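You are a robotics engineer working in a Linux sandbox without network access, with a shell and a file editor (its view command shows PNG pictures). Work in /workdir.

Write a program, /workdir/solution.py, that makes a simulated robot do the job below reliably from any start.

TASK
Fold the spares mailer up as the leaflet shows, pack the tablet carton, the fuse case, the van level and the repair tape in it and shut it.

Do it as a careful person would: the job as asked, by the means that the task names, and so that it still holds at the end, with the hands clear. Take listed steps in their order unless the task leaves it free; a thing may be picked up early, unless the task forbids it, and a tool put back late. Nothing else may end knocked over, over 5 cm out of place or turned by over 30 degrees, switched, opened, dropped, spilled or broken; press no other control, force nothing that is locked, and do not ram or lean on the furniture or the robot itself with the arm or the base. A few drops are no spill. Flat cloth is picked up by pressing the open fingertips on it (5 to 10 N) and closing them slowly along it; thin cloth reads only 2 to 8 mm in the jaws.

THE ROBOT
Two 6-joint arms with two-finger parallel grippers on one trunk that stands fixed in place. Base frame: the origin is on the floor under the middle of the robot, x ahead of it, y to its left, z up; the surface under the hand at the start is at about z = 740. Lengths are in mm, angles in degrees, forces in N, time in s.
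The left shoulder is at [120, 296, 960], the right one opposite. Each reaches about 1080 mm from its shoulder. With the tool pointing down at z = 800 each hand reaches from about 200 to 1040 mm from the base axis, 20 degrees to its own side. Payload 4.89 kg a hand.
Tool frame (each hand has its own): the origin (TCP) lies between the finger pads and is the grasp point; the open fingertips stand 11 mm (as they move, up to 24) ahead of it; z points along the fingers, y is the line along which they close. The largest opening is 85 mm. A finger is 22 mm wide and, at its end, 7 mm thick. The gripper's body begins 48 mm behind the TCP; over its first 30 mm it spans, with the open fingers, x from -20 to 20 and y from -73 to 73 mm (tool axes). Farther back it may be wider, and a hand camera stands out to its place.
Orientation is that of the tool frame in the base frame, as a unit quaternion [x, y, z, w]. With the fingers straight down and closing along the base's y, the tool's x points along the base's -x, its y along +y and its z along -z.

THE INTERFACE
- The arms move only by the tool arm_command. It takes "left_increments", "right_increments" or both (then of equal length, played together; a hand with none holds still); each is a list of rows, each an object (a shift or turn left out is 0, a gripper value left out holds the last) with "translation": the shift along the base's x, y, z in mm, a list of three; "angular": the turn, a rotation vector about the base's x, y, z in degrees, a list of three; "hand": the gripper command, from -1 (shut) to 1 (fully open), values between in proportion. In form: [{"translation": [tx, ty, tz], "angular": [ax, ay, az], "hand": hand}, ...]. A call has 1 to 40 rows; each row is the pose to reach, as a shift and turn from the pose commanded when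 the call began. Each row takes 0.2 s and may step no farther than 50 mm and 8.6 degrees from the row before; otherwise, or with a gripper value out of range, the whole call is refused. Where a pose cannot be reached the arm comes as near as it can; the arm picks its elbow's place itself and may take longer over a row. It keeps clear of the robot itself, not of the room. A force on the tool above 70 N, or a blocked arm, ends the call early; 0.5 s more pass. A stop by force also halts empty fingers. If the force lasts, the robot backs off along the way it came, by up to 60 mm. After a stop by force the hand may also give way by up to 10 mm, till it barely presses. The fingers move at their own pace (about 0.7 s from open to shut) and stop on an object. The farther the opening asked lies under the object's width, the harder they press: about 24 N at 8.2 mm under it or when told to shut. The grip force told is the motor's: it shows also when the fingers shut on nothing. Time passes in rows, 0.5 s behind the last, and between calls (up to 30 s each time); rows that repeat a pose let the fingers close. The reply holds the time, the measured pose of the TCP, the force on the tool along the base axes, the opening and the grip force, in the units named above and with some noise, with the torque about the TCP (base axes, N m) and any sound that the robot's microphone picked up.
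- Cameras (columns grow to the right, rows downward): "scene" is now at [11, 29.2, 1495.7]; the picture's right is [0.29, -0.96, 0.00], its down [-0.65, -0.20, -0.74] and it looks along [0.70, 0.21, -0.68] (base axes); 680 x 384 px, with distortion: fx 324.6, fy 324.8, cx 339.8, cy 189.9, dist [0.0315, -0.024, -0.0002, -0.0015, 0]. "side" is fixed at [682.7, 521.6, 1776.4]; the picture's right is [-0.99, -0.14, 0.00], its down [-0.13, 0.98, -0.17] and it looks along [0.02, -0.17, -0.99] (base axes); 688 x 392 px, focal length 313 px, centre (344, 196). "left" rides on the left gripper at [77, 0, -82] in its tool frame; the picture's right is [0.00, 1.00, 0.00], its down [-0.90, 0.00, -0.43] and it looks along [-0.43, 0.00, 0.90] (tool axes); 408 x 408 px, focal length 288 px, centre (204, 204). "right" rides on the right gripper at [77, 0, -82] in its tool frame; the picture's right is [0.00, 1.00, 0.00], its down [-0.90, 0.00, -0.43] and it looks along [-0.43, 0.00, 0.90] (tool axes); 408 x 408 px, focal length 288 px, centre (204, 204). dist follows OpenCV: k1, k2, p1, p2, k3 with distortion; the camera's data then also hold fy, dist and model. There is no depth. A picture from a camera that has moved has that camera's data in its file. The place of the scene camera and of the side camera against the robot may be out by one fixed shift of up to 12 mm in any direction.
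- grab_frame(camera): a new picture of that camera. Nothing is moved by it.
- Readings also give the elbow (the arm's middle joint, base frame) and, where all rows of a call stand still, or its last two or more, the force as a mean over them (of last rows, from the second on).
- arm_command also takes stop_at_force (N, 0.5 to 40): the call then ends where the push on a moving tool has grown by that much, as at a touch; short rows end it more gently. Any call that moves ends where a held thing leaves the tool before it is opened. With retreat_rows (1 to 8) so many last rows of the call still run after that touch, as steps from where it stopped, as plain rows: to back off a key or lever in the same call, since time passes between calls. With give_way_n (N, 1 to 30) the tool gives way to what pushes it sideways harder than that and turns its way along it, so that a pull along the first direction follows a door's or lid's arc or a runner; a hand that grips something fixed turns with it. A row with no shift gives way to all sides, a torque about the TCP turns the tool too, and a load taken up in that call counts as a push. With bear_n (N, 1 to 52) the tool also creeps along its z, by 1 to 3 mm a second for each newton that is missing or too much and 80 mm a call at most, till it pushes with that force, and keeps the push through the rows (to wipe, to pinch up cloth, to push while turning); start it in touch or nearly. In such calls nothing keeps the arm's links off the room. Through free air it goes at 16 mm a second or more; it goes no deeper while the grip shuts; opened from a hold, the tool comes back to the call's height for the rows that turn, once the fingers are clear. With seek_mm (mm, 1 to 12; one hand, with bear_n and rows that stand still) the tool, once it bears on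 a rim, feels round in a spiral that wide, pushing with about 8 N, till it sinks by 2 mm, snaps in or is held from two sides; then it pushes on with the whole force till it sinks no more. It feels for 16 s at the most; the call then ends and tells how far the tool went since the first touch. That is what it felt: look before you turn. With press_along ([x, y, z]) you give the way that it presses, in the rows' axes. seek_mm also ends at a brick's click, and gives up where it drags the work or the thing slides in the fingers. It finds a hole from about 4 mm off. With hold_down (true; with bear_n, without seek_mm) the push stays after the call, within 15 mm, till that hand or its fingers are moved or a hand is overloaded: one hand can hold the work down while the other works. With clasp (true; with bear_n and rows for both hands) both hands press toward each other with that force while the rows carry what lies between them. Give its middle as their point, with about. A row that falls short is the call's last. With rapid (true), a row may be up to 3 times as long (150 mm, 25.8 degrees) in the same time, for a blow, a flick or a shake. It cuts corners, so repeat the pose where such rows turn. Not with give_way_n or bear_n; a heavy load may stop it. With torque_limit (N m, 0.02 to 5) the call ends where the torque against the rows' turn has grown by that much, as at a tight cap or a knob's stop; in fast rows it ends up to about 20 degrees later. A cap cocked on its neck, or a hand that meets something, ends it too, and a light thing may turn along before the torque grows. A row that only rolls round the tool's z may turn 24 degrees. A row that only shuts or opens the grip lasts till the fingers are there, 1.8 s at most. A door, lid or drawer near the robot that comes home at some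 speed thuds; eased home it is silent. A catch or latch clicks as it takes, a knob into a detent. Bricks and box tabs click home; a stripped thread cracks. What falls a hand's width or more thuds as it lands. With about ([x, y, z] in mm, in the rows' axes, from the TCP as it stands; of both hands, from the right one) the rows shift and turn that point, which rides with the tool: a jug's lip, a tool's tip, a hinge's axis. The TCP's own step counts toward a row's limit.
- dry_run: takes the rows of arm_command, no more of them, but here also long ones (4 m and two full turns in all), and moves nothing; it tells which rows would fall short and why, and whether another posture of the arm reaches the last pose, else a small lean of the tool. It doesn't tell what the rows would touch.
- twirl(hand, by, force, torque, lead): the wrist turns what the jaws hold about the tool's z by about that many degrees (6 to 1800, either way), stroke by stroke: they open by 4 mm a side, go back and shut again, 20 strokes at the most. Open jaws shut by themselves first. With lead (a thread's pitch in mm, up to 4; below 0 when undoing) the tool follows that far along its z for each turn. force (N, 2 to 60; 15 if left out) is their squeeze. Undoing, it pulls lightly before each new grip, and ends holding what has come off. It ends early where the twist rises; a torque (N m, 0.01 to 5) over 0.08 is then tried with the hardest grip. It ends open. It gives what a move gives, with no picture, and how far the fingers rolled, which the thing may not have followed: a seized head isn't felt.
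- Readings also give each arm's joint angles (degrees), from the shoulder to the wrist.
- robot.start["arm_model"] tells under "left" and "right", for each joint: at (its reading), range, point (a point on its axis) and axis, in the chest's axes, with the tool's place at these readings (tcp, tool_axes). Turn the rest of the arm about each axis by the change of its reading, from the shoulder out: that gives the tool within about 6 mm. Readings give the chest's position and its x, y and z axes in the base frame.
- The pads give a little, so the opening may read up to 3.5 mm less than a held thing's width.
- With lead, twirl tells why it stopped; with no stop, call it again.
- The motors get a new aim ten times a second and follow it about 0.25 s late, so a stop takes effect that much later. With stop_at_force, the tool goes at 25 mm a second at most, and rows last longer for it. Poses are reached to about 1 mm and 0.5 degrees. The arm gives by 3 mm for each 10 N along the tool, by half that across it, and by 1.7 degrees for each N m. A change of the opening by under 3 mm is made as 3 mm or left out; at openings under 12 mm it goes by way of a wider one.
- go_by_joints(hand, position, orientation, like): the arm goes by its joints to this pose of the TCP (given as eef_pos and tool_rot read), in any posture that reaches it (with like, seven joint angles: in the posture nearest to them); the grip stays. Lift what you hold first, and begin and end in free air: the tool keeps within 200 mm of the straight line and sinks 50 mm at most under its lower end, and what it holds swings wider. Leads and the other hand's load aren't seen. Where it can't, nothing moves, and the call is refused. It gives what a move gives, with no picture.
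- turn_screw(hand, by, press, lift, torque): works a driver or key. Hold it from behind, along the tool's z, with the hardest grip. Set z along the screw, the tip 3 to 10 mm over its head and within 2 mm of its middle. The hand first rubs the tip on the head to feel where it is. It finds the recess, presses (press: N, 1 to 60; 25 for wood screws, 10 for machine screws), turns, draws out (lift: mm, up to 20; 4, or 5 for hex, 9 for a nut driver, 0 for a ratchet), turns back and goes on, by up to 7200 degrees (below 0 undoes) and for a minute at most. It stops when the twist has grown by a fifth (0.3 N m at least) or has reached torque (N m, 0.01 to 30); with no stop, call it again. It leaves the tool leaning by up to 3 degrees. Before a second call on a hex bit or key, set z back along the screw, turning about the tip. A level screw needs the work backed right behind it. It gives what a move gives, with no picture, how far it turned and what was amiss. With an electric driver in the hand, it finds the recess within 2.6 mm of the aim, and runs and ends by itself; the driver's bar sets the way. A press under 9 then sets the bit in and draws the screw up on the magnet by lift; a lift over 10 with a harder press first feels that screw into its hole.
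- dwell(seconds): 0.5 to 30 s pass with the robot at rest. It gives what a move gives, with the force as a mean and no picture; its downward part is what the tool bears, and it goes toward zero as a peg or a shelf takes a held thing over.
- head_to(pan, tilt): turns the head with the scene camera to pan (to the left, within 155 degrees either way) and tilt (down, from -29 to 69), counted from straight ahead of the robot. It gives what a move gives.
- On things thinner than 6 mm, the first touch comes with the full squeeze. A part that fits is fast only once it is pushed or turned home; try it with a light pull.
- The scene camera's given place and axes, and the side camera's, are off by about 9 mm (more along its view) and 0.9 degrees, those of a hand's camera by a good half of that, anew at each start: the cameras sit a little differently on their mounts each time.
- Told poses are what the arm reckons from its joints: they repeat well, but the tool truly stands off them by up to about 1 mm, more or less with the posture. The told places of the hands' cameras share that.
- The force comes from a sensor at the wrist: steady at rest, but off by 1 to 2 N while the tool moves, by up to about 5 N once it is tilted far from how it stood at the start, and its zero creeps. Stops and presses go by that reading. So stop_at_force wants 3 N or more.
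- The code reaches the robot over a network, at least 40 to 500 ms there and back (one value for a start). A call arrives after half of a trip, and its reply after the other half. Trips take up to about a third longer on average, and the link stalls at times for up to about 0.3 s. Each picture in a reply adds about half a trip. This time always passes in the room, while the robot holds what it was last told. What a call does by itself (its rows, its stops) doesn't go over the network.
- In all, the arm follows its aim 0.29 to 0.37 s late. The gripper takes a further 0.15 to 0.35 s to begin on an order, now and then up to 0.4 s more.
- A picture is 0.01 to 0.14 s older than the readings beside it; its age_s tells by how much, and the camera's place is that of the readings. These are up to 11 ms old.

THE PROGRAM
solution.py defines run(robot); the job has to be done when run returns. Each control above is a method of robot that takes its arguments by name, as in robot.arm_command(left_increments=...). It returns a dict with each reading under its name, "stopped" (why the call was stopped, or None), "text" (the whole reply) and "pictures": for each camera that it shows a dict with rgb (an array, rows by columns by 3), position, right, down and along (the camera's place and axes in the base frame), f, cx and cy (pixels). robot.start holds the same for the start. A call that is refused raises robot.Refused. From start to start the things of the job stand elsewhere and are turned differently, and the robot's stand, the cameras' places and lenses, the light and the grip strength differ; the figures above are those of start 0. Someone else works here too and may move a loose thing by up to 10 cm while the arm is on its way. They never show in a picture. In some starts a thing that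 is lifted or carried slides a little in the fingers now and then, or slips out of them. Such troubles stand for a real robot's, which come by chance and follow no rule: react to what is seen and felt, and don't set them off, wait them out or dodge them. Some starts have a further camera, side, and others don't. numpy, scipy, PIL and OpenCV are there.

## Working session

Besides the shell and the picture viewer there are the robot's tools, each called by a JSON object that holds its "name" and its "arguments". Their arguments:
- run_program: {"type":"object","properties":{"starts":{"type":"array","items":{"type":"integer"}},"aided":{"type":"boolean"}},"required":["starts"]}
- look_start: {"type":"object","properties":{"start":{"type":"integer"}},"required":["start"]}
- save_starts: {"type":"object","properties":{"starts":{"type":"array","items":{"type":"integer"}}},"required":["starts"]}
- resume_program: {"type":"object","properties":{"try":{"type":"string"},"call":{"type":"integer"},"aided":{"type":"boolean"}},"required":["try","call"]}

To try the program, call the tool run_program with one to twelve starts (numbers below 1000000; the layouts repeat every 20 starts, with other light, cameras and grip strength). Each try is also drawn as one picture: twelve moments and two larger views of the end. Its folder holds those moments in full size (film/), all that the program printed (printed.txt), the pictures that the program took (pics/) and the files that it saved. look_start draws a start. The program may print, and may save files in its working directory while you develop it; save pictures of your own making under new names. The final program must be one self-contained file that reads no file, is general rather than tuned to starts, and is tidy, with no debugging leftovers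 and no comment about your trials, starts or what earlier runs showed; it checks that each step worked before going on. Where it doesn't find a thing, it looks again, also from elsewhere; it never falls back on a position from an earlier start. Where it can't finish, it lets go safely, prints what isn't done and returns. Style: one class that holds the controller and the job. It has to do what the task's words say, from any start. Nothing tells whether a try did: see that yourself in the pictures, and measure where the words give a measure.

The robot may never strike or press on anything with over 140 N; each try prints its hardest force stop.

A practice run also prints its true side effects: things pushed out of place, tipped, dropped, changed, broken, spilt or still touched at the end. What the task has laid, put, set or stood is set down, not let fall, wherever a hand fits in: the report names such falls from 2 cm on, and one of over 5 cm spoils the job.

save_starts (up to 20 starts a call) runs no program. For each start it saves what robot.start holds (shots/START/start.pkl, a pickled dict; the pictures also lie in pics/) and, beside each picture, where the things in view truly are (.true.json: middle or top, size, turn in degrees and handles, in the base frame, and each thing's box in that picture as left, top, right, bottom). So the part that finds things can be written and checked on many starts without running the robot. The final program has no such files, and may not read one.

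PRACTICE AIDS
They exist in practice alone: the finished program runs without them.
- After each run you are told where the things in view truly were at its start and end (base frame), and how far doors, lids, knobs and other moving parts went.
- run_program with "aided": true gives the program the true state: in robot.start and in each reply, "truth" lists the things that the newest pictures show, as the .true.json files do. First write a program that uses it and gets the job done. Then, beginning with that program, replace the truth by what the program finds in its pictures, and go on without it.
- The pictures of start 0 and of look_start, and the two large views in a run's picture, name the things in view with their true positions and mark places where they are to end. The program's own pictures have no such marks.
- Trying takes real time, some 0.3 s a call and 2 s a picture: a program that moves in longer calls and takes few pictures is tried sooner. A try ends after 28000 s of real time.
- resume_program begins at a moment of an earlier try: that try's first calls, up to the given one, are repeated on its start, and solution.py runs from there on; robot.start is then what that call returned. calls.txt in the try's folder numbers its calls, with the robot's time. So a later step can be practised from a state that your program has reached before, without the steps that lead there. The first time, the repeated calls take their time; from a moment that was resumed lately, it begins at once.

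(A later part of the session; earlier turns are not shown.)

{"name": "run_program", "arguments": {"starts": [83,84,86,94,99,90], "aided": true}}

```text
start 83: the program ran to its end; ended at 315 s after 165 calls; force stops 0; side effects: none; picture: runs/028_start83/film.png
truly, at the start (base frame, mm): spares mailer middle [722.0, 257.0, 741.0], turned -96.0 degrees; tablet carton middle [1092.0, 431.0, 749.0], turned -130.0 degrees; spares mailer inside top [726.0, 257.0, 743.0], turned -96.0 degrees; fuse case middle [918.0, 428.0, 749.0], turned -116.0 degrees; van level middle [601.0, 60.0, 748.0], turned -62.0 degrees; repair tape middle [793.0, 46.0, 749.0], turned 62.0 degrees; spares mailer left front ear middle [651.0, 385.0, 741.0], turned to -0.0 degrees (shut 90.0, open 0.0); spares mailer right inner wall middle [701.0, 67.0, 741.0], turned to 0.0 degrees (shut 90.0, open 0.0); spares mailer left inner wall middle [742.0, 448.0, 741.0], turned to 0.0 degrees (shut 90.0, open 0.0); spares mailer left wall top middle [739.0, 416.0, 741.0], turned to 0.0 degrees (shut 90.0, open 0.0); spares mailer right wall top middle [705.0, 98.0, 741.0], turned to 0.0 degrees (shut 90.0, open 0.0); spares mailer left outer wall middle [735.0, 384.0, 741.0], turned to -0.0 degrees (shut 90.0, open 0.0); spares mailer right front ear middle [625.0, 147.0, 741.0], turned to -0.0 degrees (shut 90.0, open 0.0); spares mailer right outer wall middle [708.0, 131.0, 741.0], turned to -0.0 degrees (shut 90.0, open 0.0); spares mailer front wall middle [637.0, 266.0, 741.0], turned to 0.0 degrees (shut 90.0, open 0.0); spares mailer left back ear middle [818.0, 368.0, 741.0], turned to 0.0 degrees (shut 90.0, open 0.0)
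truly, at the end (base frame, mm): spares mailer middle [669.0, 358.0, 742.0], turned -116.0 degrees; tablet carton middle [1092.0, 431.0, 749.0], turned -130.0 degrees; spares mailer inside top [672.0, 356.0, 743.0], turned -116.0 degrees; fuse case middle [661.0, -140.0, 749.0], turned 137.0 degrees; van level middle [779.0, -149.0, 748.0], turned -159.0 degrees; repair tape middle [658.0, -259.0, 749.0], turned 44.0 degrees; spares mailer left front ear middle [645.0, 502.0, 744.0], turned to 0.2 degrees (shut 90.0, open 0.0); spares mailer front wall middle [592.0, 394.0, 744.0], turned to 4.7 degrees (shut 90.0, open 0.0); spares mailer left outer wall middle [724.0, 473.0, 742.0], turned to 0.0 degrees (shut 90.0, open 0.0); spares mailer left wall top middle [738.0, 502.0, 742.0], turned to 0.0 degrees (shut 90.0, open 0.0); spares mailer left inner wall middle [752.0, 530.0, 742.0], turned to -0.0 degrees (shut 90.0, open 0.0)
truly, parts that move: spares mailer left front ear turns from 90 (shut) to 0 (open) degrees: -0 at the start, -0 to 0.2 on the way, 0.2 at the end; spares mailer right inner wall turns from 90 (shut) to 0 (open) degrees: 0 at the start, 0 to 0 on the way, 0 at the end; spares mailer left inner wall turns from 90 (shut) to 0 (open) degrees: 0 at the start, 0 to 0 on the way, -0 at the end; spares mailer left wall top turns from 90 (shut) to 0 (open) degrees: 0 at the start, 0 to 0 on the way, 0 at the end; spares mailer right wall top turns from 90 (shut) to 0 (open) degrees: 0 at the start, 0 to 0 on the way, 0 at the end; spares mailer left outer wall turns from 90 (shut) to 0 (open) degrees: -0 at the start, -0 to 0.1 on the way, 0 at the end; spares mailer right front ear turns from 90 (shut) to 0 (open) degrees: -0 at the start, -0 to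 -0 on the way, 0 at the end; spares mailer right outer wall turns from 90 (shut) to 0 (open) degrees: -0 at the start, -0 to -0 on the way, -0 at the end

start 84: the program ran to its end; ended at 195 s after 118 calls; force stops 0; side effects: none; picture: runs/028_start84/film.png
truly, at the start (base frame, mm): spares mailer middle [779.0, 151.0, 741.0], turned -173.0 degrees; tablet carton middle [1025.0, -16.0, 749.0], turned 1.0 degrees; spares mailer inside top [779.0, 147.0, 743.0], turned -173.0 degrees; fuse case middle [1059.0, 198.0, 749.0], turned 129.0 degrees; van level middle [467.0, 126.0, 748.0], turned -37.0 degrees; repair tape middle [583.0, -121.0, 749.0], turned -21.0 degrees; leaflet middle [740.0, -310.0, 873.0], turned -178.0 degrees; spares mailer right front ear middle [649.0, 220.0, 741.0], turned to -0.0 degrees (shut 90.0, open 0.0); spares mailer tuck flap middle [810.0, -96.0, 741.0], turned to -0.0 degrees (shut 90.0, open 0.0); spares mailer right lid wing middle [692.0, -31.0, 741.0], turned to 0.0 degrees (shut 90.0, open 0.0); spares mailer front wall middle [768.0, 236.0, 741.0], turned to 0.0 degrees (shut 90.0, open 0.0); spares mailer right outer wall middle [652.0, 136.0, 741.0], turned to -0.0 degrees (shut 90.0, open 0.0); spares mailer right wall top middle [620.0, 132.0, 741.0], turned to 0.0 degrees (shut 90.0, open 0.0); spares mailer right inner wall middle [588.0, 128.0, 741.0], turned to 0.0 degrees (shut 90.0, open 0.0); spares mailer lid middle [800.0, -17.0, 741.0], turned to -0.0 degrees (shut 90.0, open 0.0); spares mailer right back ear middle [670.0, 53.0, 741.0], turned to 0.0 degrees (shut 90.0, open 0.0)
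truly, at the end (base frame, mm): spares mailer middle [795.0, 183.0, 742.0], turned -172.0 degrees; tablet carton middle [1025.0, -16.0, 749.0], turned 1.0 degrees; spares mailer inside top [795.0, 179.0, 743.0], turned -172.0 degrees; fuse case middle [1059.0, 198.0, 749.0], turned 129.0 degrees; van level middle [261.0, -21.0, 748.0], turned -66.0 degrees; repair tape middle [583.0, -121.0, 749.0], turned -21.0 degrees; leaflet middle [740.0, -310.0, 873.0], turned -178.0 degrees
truly, parts that move: spares mailer right front ear turns from 90 (shut) to 0 (open) degrees: -0 at the start, -0 to -0 on the way, 0 at the end; spares mailer tuck flap turns from 90 (shut) to 0 (open) degrees: -0 at the start, -0 to -0 on the way, -0 at the end; spares mailer right lid wing turns from 90 (shut) to 0 (open) degrees: 0 at the start, 0 to 0 on the way, 0 at the end; spares mailer front wall turns from 90 (shut) to 0 (open) degrees: 0 at the start, 0 to 13.2 on the way, 12.2 at the end; spares mailer right outer wall turns from 90 (shut) to 0 (open) degrees: -0 at the start, -0 to -0 on the way, 0 at the end; spares mailer right wall top turns from 90 (shut) to 0 (open) degrees: 0 at the start, 0 to 0 on the way, 0 at the end; spares mailer right inner wall turns from 90 (shut) to 0 (open) degrees: 0 at the start, 0 to 0 on the way, 0 at the end; spares mailer lid turns from 90 (shut) to 0 (open) degrees: -0 at the start, -0 to -0 on the way, 0 at the end

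start 86: the program ran to its end; ended at 289 s after 161 calls; force stops 0; side effects: none; picture: runs/028_start86/film.png
truly, at the start (base frame, mm): spares mailer middle [793.0, 153.0, 741.0], turned -172.0 degrees; tablet carton middle [1019.0, -23.0, 749.0], turned -120.0 degrees; spares mailer inside top [794.0, 149.0, 743.0], turned -172.0 degrees; fuse case middle [1080.0, 147.0, 749.0], turned -123.0 degrees; van level middle [421.0, -6.0, 748.0], turned -75.0 degrees; repair tape middle [610.0, -25.0, 749.0], turned 78.0 degrees; spares mailer right front ear middle [663.0, 220.0, 741.0], turned to -0.0 degrees (shut 90.0, open 0.0); spares mailer right inner wall middle [603.0, 127.0, 741.0], turned to 0.0 degrees (shut 90.0, open 0.0); spares mailer right wall top middle [635.0, 132.0, 741.0], turned to 0.0 degrees (shut 90.0, open 0.0); spares mailer right outer wall middle [667.0, 136.0, 741.0], turned to -0.0 degrees (shut 90.0, open 0.0); spares mailer front wall middle [782.0, 238.0, 741.0], turned to 0.0 degrees (shut 90.0, open 0.0); leaflet middle [951.0, -290.0, 873.0], turned -169.0 degrees; spares mailer right back ear middle [686.0, 54.0, 741.0], turned to 0.0 degrees (shut 90.0, open 0.0); spares mailer tuck flap middle [827.0, -94.0, 741.0], turned to -0.0 degrees (shut 90.0, open 0.0); spares mailer right lid wing middle [709.0, -30.0, 741.0], turned to 0.0 degrees (shut 90.0, open 0.0); spares mailer left front ear middle [900.0, 253.0, 741.0], turned to -0.0 degrees (shut 90.0, open 0.0)
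truly, at the end (base frame, mm): spares mailer middle [812.0, 187.0, 742.0], turned -171.0 degrees; tablet carton middle [1019.0, -23.0, 749.0], turned -120.0 degrees; spares mailer inside top [812.0, 183.0, 743.0], turned -171.0 degrees; fuse case middle [1080.0, 147.0, 749.0], turned -123.0 degrees; van level middle [311.0, 58.0, 748.0], turned -56.0 degrees; repair tape middle [320.0, -60.0, 749.0], turned 43.0 degrees
truly, parts that move: spares mailer right front ear turns from 90 (shut) to 0 (open) degrees: -0 at the start, -0 to -0 on the way, -0 at the end; spares mailer right inner wall turns from 90 (shut) to 0 (open) degrees: 0 at the start, 0 to 0 on the way, 0 at the end; spares mailer right wall top turns from 90 (shut) to 0 (open) degrees: 0 at the start, 0 to 0 on the way, 0 at the end; spares mailer right outer wall turns from 90 (shut) to 0 (open) degrees: -0 at the start, -0 to -0 on the way, -0 at the end; spares mailer front wall turns from 90 (shut) to 0 (open) degrees: 0 at the start, -0.9 to 9.7 on the way, -0.9 at the end; spares mailer right back ear turns from 90 (shut) to 0 (open) degrees: 0 at the start, 0 to 0 on the way, 0 at the end; spares mailer tuck flap turns from 90 (shut) to 0 (open) degrees: -0 at the start, -0 to -0 on the way, -0 at the end; spares mailer right lid wing turns from 90 (shut) to 0 (open) degrees: 0 at the start, 0 to 0.1 on the way, 0.1 at the end

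start 94: the program ran to its end; ended at 416 s after 208 calls; force stops 0; side effects: none; picture: runs/028_start94/film.png
truly, at the start (base frame, mm): spares mailer middle [834.0, 398.0, 741.0], turned 124.0 degrees; tablet carton middle [951.0, 621.0, 749.0], turned -82.0 degrees; spares mailer inside top [831.0, 396.0, 743.0], turned 124.0 degrees; fuse case middle [1100.0, 469.0, 749.0], turned 57.0 degrees; van level middle [649.0, 77.0, 748.0], turned -46.0 degrees; repair tape middle [755.0, 73.0, 749.0], turned -153.0 degrees; spares mailer right lid wing middle [632.0, 392.0, 741.0], turned to 0.0 degrees (shut 90.0, open 0.0); spares mailer right back ear middle [697.0, 450.0, 741.0], turned to 0.0 degrees (shut 90.0, open 0.0); spares mailer right inner wall middle [727.0, 557.0, 741.0], turned to -0.0 degrees (shut 90.0, open 0.0); spares mailer right wall top middle [744.0, 530.0, 741.0], turned to -0.0 degrees (shut 90.0, open 0.0); spares mailer right outer wall middle [763.0, 504.0, 741.0], turned to -0.0 degrees (shut 90.0, open 0.0); spares mailer lid middle [694.0, 303.0, 741.0], turned to -0.0 degrees (shut 90.0, open 0.0); spares mailer tuck flap middle [628.0, 258.0, 741.0], turned to -0.0 degrees (shut 90.0, open 0.0); spares mailer back wall middle [763.0, 350.0, 741.0], turned to -0.0 degrees (shut 90.0, open 0.0); spares mailer right front ear middle [837.0, 545.0, 741.0], turned to -0.0 degrees (shut 90.0, open 0.0)
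truly, at the end (base frame, mm): spares mailer middle [454.0, 257.0, 741.0], turned -145.0 degrees; tablet carton middle [671.0, -148.0, 749.0], turned 137.0 degrees; spares mailer inside top [456.0, 254.0, 743.0], turned -145.0 degrees; fuse case middle [1100.0, 469.0, 749.0], turned 57.0 degrees; van level middle [791.0, -149.0, 748.0], turned 20.0 degrees; repair tape middle [740.0, -250.0, 749.0], turned -175.0 degrees; spares mailer front wall middle [406.0, 325.0, 752.0], turned to 21.0 degrees (shut 90.0, open 0.0); spares mailer left front ear middle [504.0, 394.0, 751.0], turned to 0.0 degrees (shut 90.0, open 0.0); spares mailer right front ear middle [308.0, 256.0, 751.0], turned to -0.0 degrees (shut 90.0, open 0.0); spares mailer left outer wall middle [558.0, 331.0, 742.0], turned to 0.0 degrees (shut 90.0, open 0.0); spares mailer left wall top middle [585.0, 349.0, 742.0], turned to 0.0 degrees (shut 90.0, open 0.0); spares mailer left inner wall middle [611.0, 368.0, 742.0], turned to -0.0 degrees (shut 90.0, open 0.0); spares mailer right outer wall middle [350.0, 184.0, 742.0], turned to 0.0 degrees (shut 90.0, open 0.0); spares mailer right wall top middle [323.0, 165.0, 742.0], turned to 0.0 degrees (shut 90.0, open 0.0); spares mailer back wall middle [503.0, 187.0, 742.0], turned to 0.0 degrees (shut 90.0, open 0.0); spares mailer left back ear middle [600.0, 258.0, 742.0], turned to 0.3 degrees (shut 90.0, open 0.0)
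truly, parts that move: spares mailer right lid wing turns from 90 (shut) to 0 (open) degrees: 0 at the start, 0 to 0.3 on the way, 0.3 at the end; spares mailer right back ear turns from 90 (shut) to 0 (open) degrees: 0 at the start, 0 to 0.4 on the way, 0.4 at the end; spares mailer right inner wall turns from 90 (shut) to 0 (open) degrees: -0 at the start, -0 to -0 on the way, 0 at the end; spares mailer right wall top turns from 90 (shut) to 0 (open) degrees: -0 at the start, -0 to -0 on the way, 0 at the end; spares mailer right outer wall turns from 90 (shut) to 0 (open) degrees: -0 at the start, -0 to 0.1 on the way, 0 at the end; spares mailer lid turns from 90 (shut) to 0 (open) degrees: -0 at the start, -0 to 0.4 on the way, -0 at the end; spares mailer tuck flap turns from 90 (shut) to 0 (open) degrees: -0 at the start, -0 to 0.1 on the way, 0.1 at the end; spares mailer back wall turns from 90 (shut) to 0 (open) degrees: -0 at the start, -0.6 to 2.5 on the way, 0 at the end

start 99: the program ran to its end; ended at 248 s after 143 calls; force stops 0; side effects: none; picture: runs/028_start99/film.png
truly, at the start (base frame, mm): spares mailer middle [714.0, 356.0, 741.0], turned -106.0 degrees; tablet carton middle [1063.0, 533.0, 749.0], turned -140.0 degrees; spares mailer inside top [718.0, 355.0, 743.0], turned -106.0 degrees; fuse case middle [1020.0, 414.0, 749.0], turned -99.0 degrees; van level middle [682.0, 41.0, 748.0], turned -113.0 degrees; repair tape middle [790.0, 48.0, 749.0], turned -45.0 degrees; spares mailer front wall middle [632.0, 379.0, 741.0], turned to 0.0 degrees (shut 90.0, open 0.0); spares mailer left front ear middle [666.0, 494.0, 741.0], turned to -0.0 degrees (shut 90.0, open 0.0); spares mailer right front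 ear middle [600.0, 263.0, 741.0], turned to -0.0 degrees (shut 90.0, open 0.0); spares mailer right inner wall middle [662.0, 171.0, 741.0], turned to 0.0 degrees (shut 90.0, open 0.0); spares mailer left outer wall middle [749.0, 478.0, 741.0], turned to -0.0 degrees (shut 90.0, open 0.0); spares mailer right wall top middle [670.0, 202.0, 741.0], turned to 0.0 degrees (shut 90.0, open 0.0); spares mailer left wall top middle [758.0, 509.0, 741.0], turned to 0.0 degrees (shut 90.0, open 0.0); spares mailer right outer wall middle [679.0, 233.0, 741.0], turned to -0.0 degrees (shut 90.0, open 0.0); spares mailer left inner wall middle [767.0, 540.0, 741.0], turned to 0.0 degrees (shut 90.0, open 0.0); spares mailer back wall middle [797.0, 332.0, 741.0], turned to -0.0 degrees (shut 90.0, open 0.0)
truly, at the end (base frame, mm): spares mailer middle [646.0, 297.0, 742.0], turned -101.0 degrees; tablet carton middle [1063.0, 533.0, 749.0], turned -140.0 degrees; spares mailer inside top [650.0, 297.0, 743.0], turned -101.0 degrees; fuse case middle [1020.0, 414.0, 749.0], turned -99.0 degrees; van level middle [722.0, -200.0, 748.0], turned -161.0 degrees; repair tape middle [691.0, -300.0, 749.0], turned -66.0 degrees; spares mailer left front ear middle [588.0, 431.0, 749.0], turned to -0.0 degrees (shut 90.0, open 0.0); spares mailer left inner wall middle [684.0, 485.0, 742.0], turned to 0.0 degrees (shut 90.0, open 0.0); spares mailer left wall top middle [678.0, 454.0, 742.0], turned to 0.0 degrees (shut 90.0, open 0.0); spares mailer left outer wall middle [671.0, 422.0, 742.0], turned to -0.0 degrees (shut 90.0, open 0.0); spares mailer front wall middle [563.0, 314.0, 749.0], turned to 14.8 degrees (shut 90.0, open 0.0)
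truly, parts that move: spares mailer front wall turns from 90 (shut) to 0 (open) degrees: 0 at the start, 0 to 35.7 on the way, 14.8 at the end; spares mailer left front ear turns from 90 (shut) to 0 (open) degrees: -0 at the start, -0 to -0 on the way, -0 at the end; spares mailer right front ear turns from 90 (shut) to 0 (open) degrees: -0 at the start, -0 to -0 on the way, -0 at the end; spares mailer right inner wall turns from 90 (shut) to 0 (open) degrees: 0 at the start, 0 to 0 on the way, 0 at the end; spares mailer left outer wall turns from 90 (shut) to 0 (open) degrees: -0 at the start, -0.1 to -0 on the way, -0 at the end; spares mailer right wall top turns from 90 (shut) to 0 (open) degrees: 0 at the start, 0 to 0 on the way, -0 at the end; spares mailer left wall top turns from 90 (shut) to 0 (open) degrees: 0 at the start, 0 to 0 on the way, 0 at the end; spares mailer right outer wall turns from 90 (shut) to 0 (open) degrees: -0 at the start, -0.1 to -0 on the way, 0 at the end

start 90: the program ran to its end; ended at 242 s after 144 calls; force stops 0; side effects: none; picture: runs/028_start90/film.png
truly, at the start (base frame, mm): spares mailer middle [780.0, 334.0, 741.0], turned -106.0 degrees; tablet carton middle [1077.0, 454.0, 749.0], turned 84.0 degrees; spares mailer inside top [784.0, 332.0, 743.0], turned -106.0 degrees; fuse case middle [995.0, 547.0, 749.0], turned 28.0 degrees; van level middle [706.0, 51.0, 748.0], turned -101.0 degrees; repair tape middle [844.0, 96.0, 749.0], turned 54.0 degrees; spares mailer left front ear middle [732.0, 472.0, 741.0], turned to -0.0 degrees (shut 90.0, open 0.0); spares mailer right inner wall middle [727.0, 149.0, 741.0], turned to 0.0 degrees (shut 90.0, open 0.0); spares mailer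 front wall middle [698.0, 357.0, 741.0], turned to 0.0 degrees (shut 90.0, open 0.0); spares mailer right wall top middle [736.0, 180.0, 741.0], turned to 0.0 degrees (shut 90.0, open 0.0); spares mailer right front ear middle [666.0, 242.0, 741.0], turned to -0.0 degrees (shut 90.0, open 0.0); spares mailer right outer wall middle [745.0, 211.0, 741.0], turned to -0.0 degrees (shut 90.0, open 0.0); spares mailer left outer wall middle [815.0, 456.0, 741.0], turned to -0.0 degrees (shut 90.0, open 0.0); spares mailer left wall top middle [824.0, 487.0, 741.0], turned to 0.0 degrees (shut 90.0, open 0.0); spares mailer left inner wall middle [833.0, 518.0, 741.0], turned to 0.0 degrees (shut 90.0, open 0.0); spares mailer right back ear middle [828.0, 195.0, 741.0], turned to 0.0 degrees (shut 90.0, open 0.0)
truly, at the end (base frame, mm): spares mailer middle [735.0, 418.0, 742.0], turned -110.0 degrees; tablet carton middle [1077.0, 454.0, 749.0], turned 84.0 degrees; spares mailer inside top [739.0, 416.0, 743.0], turned -110.0 degrees; fuse case middle [995.0, 547.0, 749.0], turned 28.0 degrees; van level middle [702.0, -229.0, 748.0], turned -163.0 degrees; repair tape middle [799.0, -190.0, 749.0], turned 37.0 degrees; spares mailer left front ear middle [698.0, 559.0, 748.0], turned to 0.0 degrees (shut 90.0, open 0.0); spares mailer front wall middle [656.0, 447.0, 748.0], turned to 14.0 degrees (shut 90.0, open 0.0); spares mailer right front ear middle [616.0, 334.0, 748.0], turned to 0.0 degrees (shut 90.0, open 0.0)
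truly, parts that move: spares mailer left front ear turns from 90 (shut) to 0 (open) degrees: -0 at the start, -0 to -0 on the way, 0 at the end; spares mailer right inner wall turns from 90 (shut) to 0 (open) degrees: 0 at the start, 0 to 0 on the way, -0 at the end; spares mailer front wall turns from 90 (shut) to 0 (open) degrees: 0 at the start, 0 to 14 on the way, 14 at the end; spares mailer right wall top turns from 90 (shut) to 0 (open) degrees: 0 at the start, 0 to 0 on the way, -0 at the end; spares mailer right front ear turns from 90 (shut) to 0 (open) degrees: -0 at the start, -0 to -0 on the way, 0 at the end; spares mailer right outer wall turns from 90 (shut) to 0 (open) degrees: -0 at the start, -0.1 to -0 on the way, 0 at the end; spares mailer left outer wall turns from 90 (shut) to 0 (open) degrees: -0 at the start, -0 to 0.1 on the way, 0.1 at the end; spares mailer left wall top turns from 90 (shut) to 0 (open) degrees: 0 at the start, 0 to 0 on the way, -0 at the end
```

```bash
cd /workdir; for s in 83 84 86 94 99 90; do echo == $s; grep -v "sight" runs/028_start$s/log.txt | tail -18 | cut -c1-190; done
```

```text
== 83
134 t258 fetch_blank[] off [-1.8 52.2] -0.2 tilt 0 front=5  | L [ 0. -0. -0.] 0.0 R [-0.  0.  0.] 71.3
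Trying again: the left hand has no hold on the front wall.
139 t266 track l True 0.24 moved 51 off [1.1 1.3] -0.6 tilt 0 front=5
      crease front 70.0 true 4.7
142 t274 pinch['left', 'front wall']   | L [ 0.  1. -0.] 0.0 R [-0. -0. -0.] 71.3
143 t274 fetch_blank[] off [1.1 1.3] -0.6 tilt 0 front=5  | L [ 0.  1. -0.] 0.0 R [-0. -0. -0.] 71.3
Trying again: the left hand has no hold on the front wall.
148 t283 track l True 0.23 moved 4 off [-1.6 -1.6] -0.2 tilt 0 front=5
      crease front 76.0 true 4.7
151 t291 pinch['left', 'front wall']   | L [ 0.  1. -0.] 0.0 R [-0. -0.  0.] 71.3
152 t291 fetch_blank[] off [-1.6 -1.6] -0.2 tilt 0 front=5  | L [ 0.  1. -0.] 0.0 R [-0. -0.  0.] 71.3
Trying again: the left hand has no hold on the front wall.
157 t299 track l True 0.27 moved 2 off [-1.2  0.3] -0.6 tilt 0 front=5
      crease front 78.0 true 4.7
160 t308 pinch['left', 'front wall']   | L [0. 1. 0.] 0.0 R [-0. -0.  1.] 71.3
161 t308 fetch_blank[] off [-1.2  0.3] -0.6 tilt 0 front=5  | L [0. 1. 0.] 0.0 R [-0. -0.  1.] 71.3
Stopped: the left hand has no hold on the front wall.  Not done: folding the mailer, packing it, shutting it.
165 t314 end off [-1.2  0.3] -0.6 tilt 0 front=5  | L [ 0. -1. -0.] 28.1 R [-0. -1.  0.] 71.3
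== 84
87 t148 fetch_blank[] off [-0.9 55.1] 0.1 tilt 0 front=12  | L [-0.  0. -0.] 0.0 R [ 0. -0. -0.] 85.2
Trying again: the left hand has no hold on the front wall.
92 t155 track l True 0.26 moved 53 off [-0.6  1.9] -0.0 tilt 0 front=12
      crease front 84.0 true 12.2
95 t162 pinch['left', 'front wall']   | L [1. 0. 0.] 0.0 R [ 0. -1.  0.] 85.2
96 t162 fetch_blank[] off [-0.6  1.9] -0.0 tilt 0 front=12  | L [1. 0. 0.] 0.0 R [ 0. -1.  0.] 85.2
Trying again: the left hand has no hold on the front wall.
101 t168 track l True 0.26 moved 3 off [-0.9 -0.9] 0.3 tilt 0 front=12
      crease front 90.0 true 12.2
104 t175 pinch['left', 'front wall']   | L [ 1.  0. -0.] 0.0 R [-0. -0. -0.] 85.2
105 t175 fetch_blank[] off [-0.9 -0.9] 0.3 tilt 0 front=12  | L [ 1.  0. -0.] 0.0 R [-0. -0. -0.] 85.2
Trying again: the left hand has no hold on the front wall.
110 t181 track l True 0.30 moved 1 off [-1.1  0.3] 0.2 tilt 0 front=12
      crease front 92.0 true 12.2
113 t188 pinch['left', 'front wall']   | L [-0. -0.  0.] 0.0 R [ 0. -1.  0.] 85.2
114 t188 fetch_blank[] off [-1.1  0.3] 0.2 tilt 0 front=12  | L [-0. -0.  0.] 0.0 R [ 0. -1.  0.] 85.2
Stopped: the left hand has no hold on the front wall.  Not done: folding the mailer, packing it, shutting it.
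118 t195 end off [-1.1  0.3] 0.2 tilt 0   | L [ 0. -1. -1.] 27.9 R [ 0. -1.  0.] 85.2
== 86
130 t240 fetch_blank[] off [-0.7 55.7] -0.1 tilt 0   | L [ 0.  0. -0.] 0.0 R [ 0.  0. -1.] 85.3
Trying again: the left hand has no hold on the front wall.
135 t247 track l True 0.24 moved 54 off [0.1 2.2] -0.9 tilt 0 
      crease front 82.0 true -0.9
138 t254 pinch['left', 'front wall']   | L [-1.  1.  1.] 0.0 R [ 0. -0. -1.] 85.3
139 t254 fetch_blank[] off [0.1 2.2] -0.9 tilt 0   | L [-1.  1.  1.] 0.0 R [ 0. -0. -1.] 85.3
Trying again: the left hand has no hold on the front wall.
144 t261 track l True 0.22 moved 3 off [-0.3 -0.8] -0.2 tilt 0 
      crease front 90.0 true -0.9
147 t268 pinch['left', 'front wall']   | L [-0. -0.  1.] 0.0 R [ 0. -0. -0.] 85.3
148 t268 fetch_blank[] off [-0.3 -0.8] -0.2 tilt 0   | L [-0. -0.  1.] 0.0 R [ 0. -0. -0.] 85.3
Trying again: the left hand has no hold on the front wall.
153 t274 track l True 0.27 moved 2 off [0.3 1.5] -0.4 tilt 0 
      crease front 90.0 true -0.9
156 t281 pinch['left', 'front wall']   | L [-0.  0.  0.] 0.0 R [-0. -0. -0.] 85.3
157 t281 fetch_blank[] off [0.3 1.5] -0.4 tilt 0   | L [-0.  0.  0.] 0.0 R [-0. -0. -0.] 85.3
Stopped: the left hand has no hold on the front wall.  Not done: folding the mailer, packing it, shutting it.
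161 t289 end off [0.3 1.5] -0.4 tilt 0   | L [ 0. -1.  0.] 27.9 R [ 0.  0. -0.] 85.3
== 94
186 t380 track l True 0.29 moved 3 off [-1.8  0.4] -0.0 tilt 0 front=21
191 t394 slide[68]   | L [-0.  0. -2.] 0.0 R [ 0. -1.  1.] 69.9
194 t399 track l True 0.30 moved 11 off [-1.5  0.5] -0.1 tilt 0 front=21
   TEXT 195 left hand out of reach, approached as far as the arm can: row 15 (row 15: the arm would meet the robot's body; short by 7.0 mm and 0.0 degrees) travel/fetch_blank
196 t403 fetch_blank[] off [-1.5  0.5] -0.1 tilt 0 front=21  | L [ 1.  0. -2.] 85.2 R [-0. -1. -0.] 69.9
Trying again: the left hand fell short of its aim.
   TEXT 198 left hand out of reach, approached as far as the arm can: row 4 (row 4: the arm would meet the robot's body; short by 14.0 mm and 0.0 degrees) back_off/free_hands
   TEXT 199 left hand out of reach, approached as far as the arm can: row 1 (row 1: the arm would meet the robot's body; short by 14.0 mm and 0.0 degrees) travel/watch
200 t408 fetch_blank[] off [-1.5  0.5] -0.1 tilt 0 front=21  | L [ 1. -1. -1.] 85.2 R [-0. -1. -0.] 69.9
Trying again: the left hand fell short of its aim.
   TEXT 202 left hand out of reach, approached as far as the arm can: row 1 (row 1: the arm would meet the robot's body; short by 23.0 mm and 0.0 degrees) back_off/free_hands
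   TEXT 203 left hand out of reach, approached as far as the arm can: row 1 (row 1: the arm would meet the robot's body; short by 13.0 mm and 0.0 degrees) travel/watch
204 t412 fetch_blank[] off [-1.5  0.5] -0.1 tilt 0 front=21  | L [ 1. -0. -1.] 85.2 R [-0. -1. -0.] 69.9
Stopped: the left hand fell short of its aim.  Not done: folding the mailer, packing it, shutting it.
   TEXT 206 left hand out of reach, approached as far as the arm can: row 1 (row 1: the arm would meet the robot's body; short by 23.0 mm and 0.0 degrees) back_off/free_hands
   TEXT 207 left hand out of reach, approached as far as the arm can: row 1 (row 1: the arm would meet the robot's body; short by 13.0 mm and 0.0 degrees) travel/park
The hands could not be drawn back all the way: the left hand fell short of its aim.
208 t416 end off [-1.5  0.5] -0.1 tilt 0 front=21  | L [ 1. -1. -1.] 85.2 R [-0. -0. -0.] 69.9
== 99
108 t189 track l False 0.06 moved 0 off [-217.  166.] -11.0 tilt 0 front=15
111 t193 track l False 0.07 moved 0 off [-217.  166.] -11.0 tilt 0 front=15
117 t206 track l True 0.27 moved 19 off [0.4 0.9] 0.4 tilt 0 front=15
      crease front 76.0 true 14.8
120 t213 pinch['left', 'front wall']   | L [-1.  0. -0.] 0.0 R [-0.  0. -0.] 70.4
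121 t213 fetch_blank[] off [0.4 0.9] 0.4 tilt 0 front=15  | L [-1.  0. -0.] 0.0 R [-0.  0. -0.] 70.4
Trying again: the left hand has no hold on the front wall.
126 t220 track l True 0.31 moved 0 off [0.3 1. ] 0.4 tilt 0 front=15
      crease front 76.0 true 14.8
129 t227 pinch['left', 'front wall']   | L [-0.  1.  0.] 0.0 R [-0.  0. -0.] 70.4
130 t227 fetch_blank[] off [0.3 1. ] 0.4 tilt 0 front=15  | L [-0.  1.  0.] 0.0 R [-0.  0. -0.] 70.4
Trying again: the left hand has no hold on the front wall.
135 t234 track l True 0.32 moved 1 off [0.9 1.2] 0.4 tilt 0 front=15
      crease front 78.0 true 14.8
138 t241 pinch['left', 'front wall']   | L [-1.  1. -1.] 0.0 R [-0.  0.  0.] 70.4
139 t241 fetch_blank[] off [0.9 1.2] 0.4 tilt 0 front=15  | L [-1.  1. -1.] 0.0 R [-0.  0.  0.] 70.4
Stopped: the left hand has no hold on the front wall.  Not done: folding the mailer, packing it, shutting it.
143 t248 end off [0.9 1.2] 0.4 tilt 0 front=15  | L [ 0. -0. -0.] 28.1 R [-0.  1. -0.] 70.4
== 90
113 t193 fetch_blank[] off [ 0.1 51.3] -0.2 tilt 0 front=14  | L [-0.  0.  0.] 0.0 R [0. 1. 0.] 69.9
Trying again: the left hand has no hold on the front wall.
118 t199 track l True 0.26 moved 52 off [ 0.2 -0.6] -0.0 tilt 0 front=14
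      crease front 70.0 true 14.0
121 t207 pinch['left', 'front wall']   | L [-0. -0.  1.] 0.0 R [ 0.  1. -0.] 69.9
122 t207 fetch_blank[] off [ 0.2 -0.6] -0.0 tilt 0 front=14  | L [-0. -0.  1.] 0.0 R [ 0.  1. -0.] 69.9
Trying again: the left hand has no hold on the front wall.
127 t214 track l True 0.26 moved 1 off [-0.6 -1.1] -0.2 tilt 0 front=14
      crease front 78.0 true 14.0
130 t221 pinch['left', 'front wall']   | L [-0.  0.  0.] 0.0 R [0. 0. 0.] 69.9
131 t221 fetch_blank[] off [-0.6 -1.1] -0.2 tilt 0 front=14  | L [-0.  0.  0.] 0.0 R [0. 0. 0.] 69.9
Trying again: the left hand has no hold on the front wall.
136 t228 track l True 0.31 moved 1 off [-0.3  0.2] -0.1 tilt 0 front=14
      crease front 78.0 true 14.0
139 t236 pinch['left', 'front wall']   | L [-0. -0.  0.] 0.0 R [0. 0. 0.] 69.9
140 t236 fetch_blank[] off [-0.3  0.2] -0.1 tilt 0 front=14  | L [-0. -0.  0.] 0.0 R [0. 0. 0.] 69.9
Stopped: the left hand has no hold on the front wall.  Not done: folding the mailer, packing it, shutting it.
144 t242 end off [-0.3  0.2] -0.1 tilt 0 front=14  | L [-0. -0. -1.] 28.1 R [-0.  0. -0.] 69.9
```

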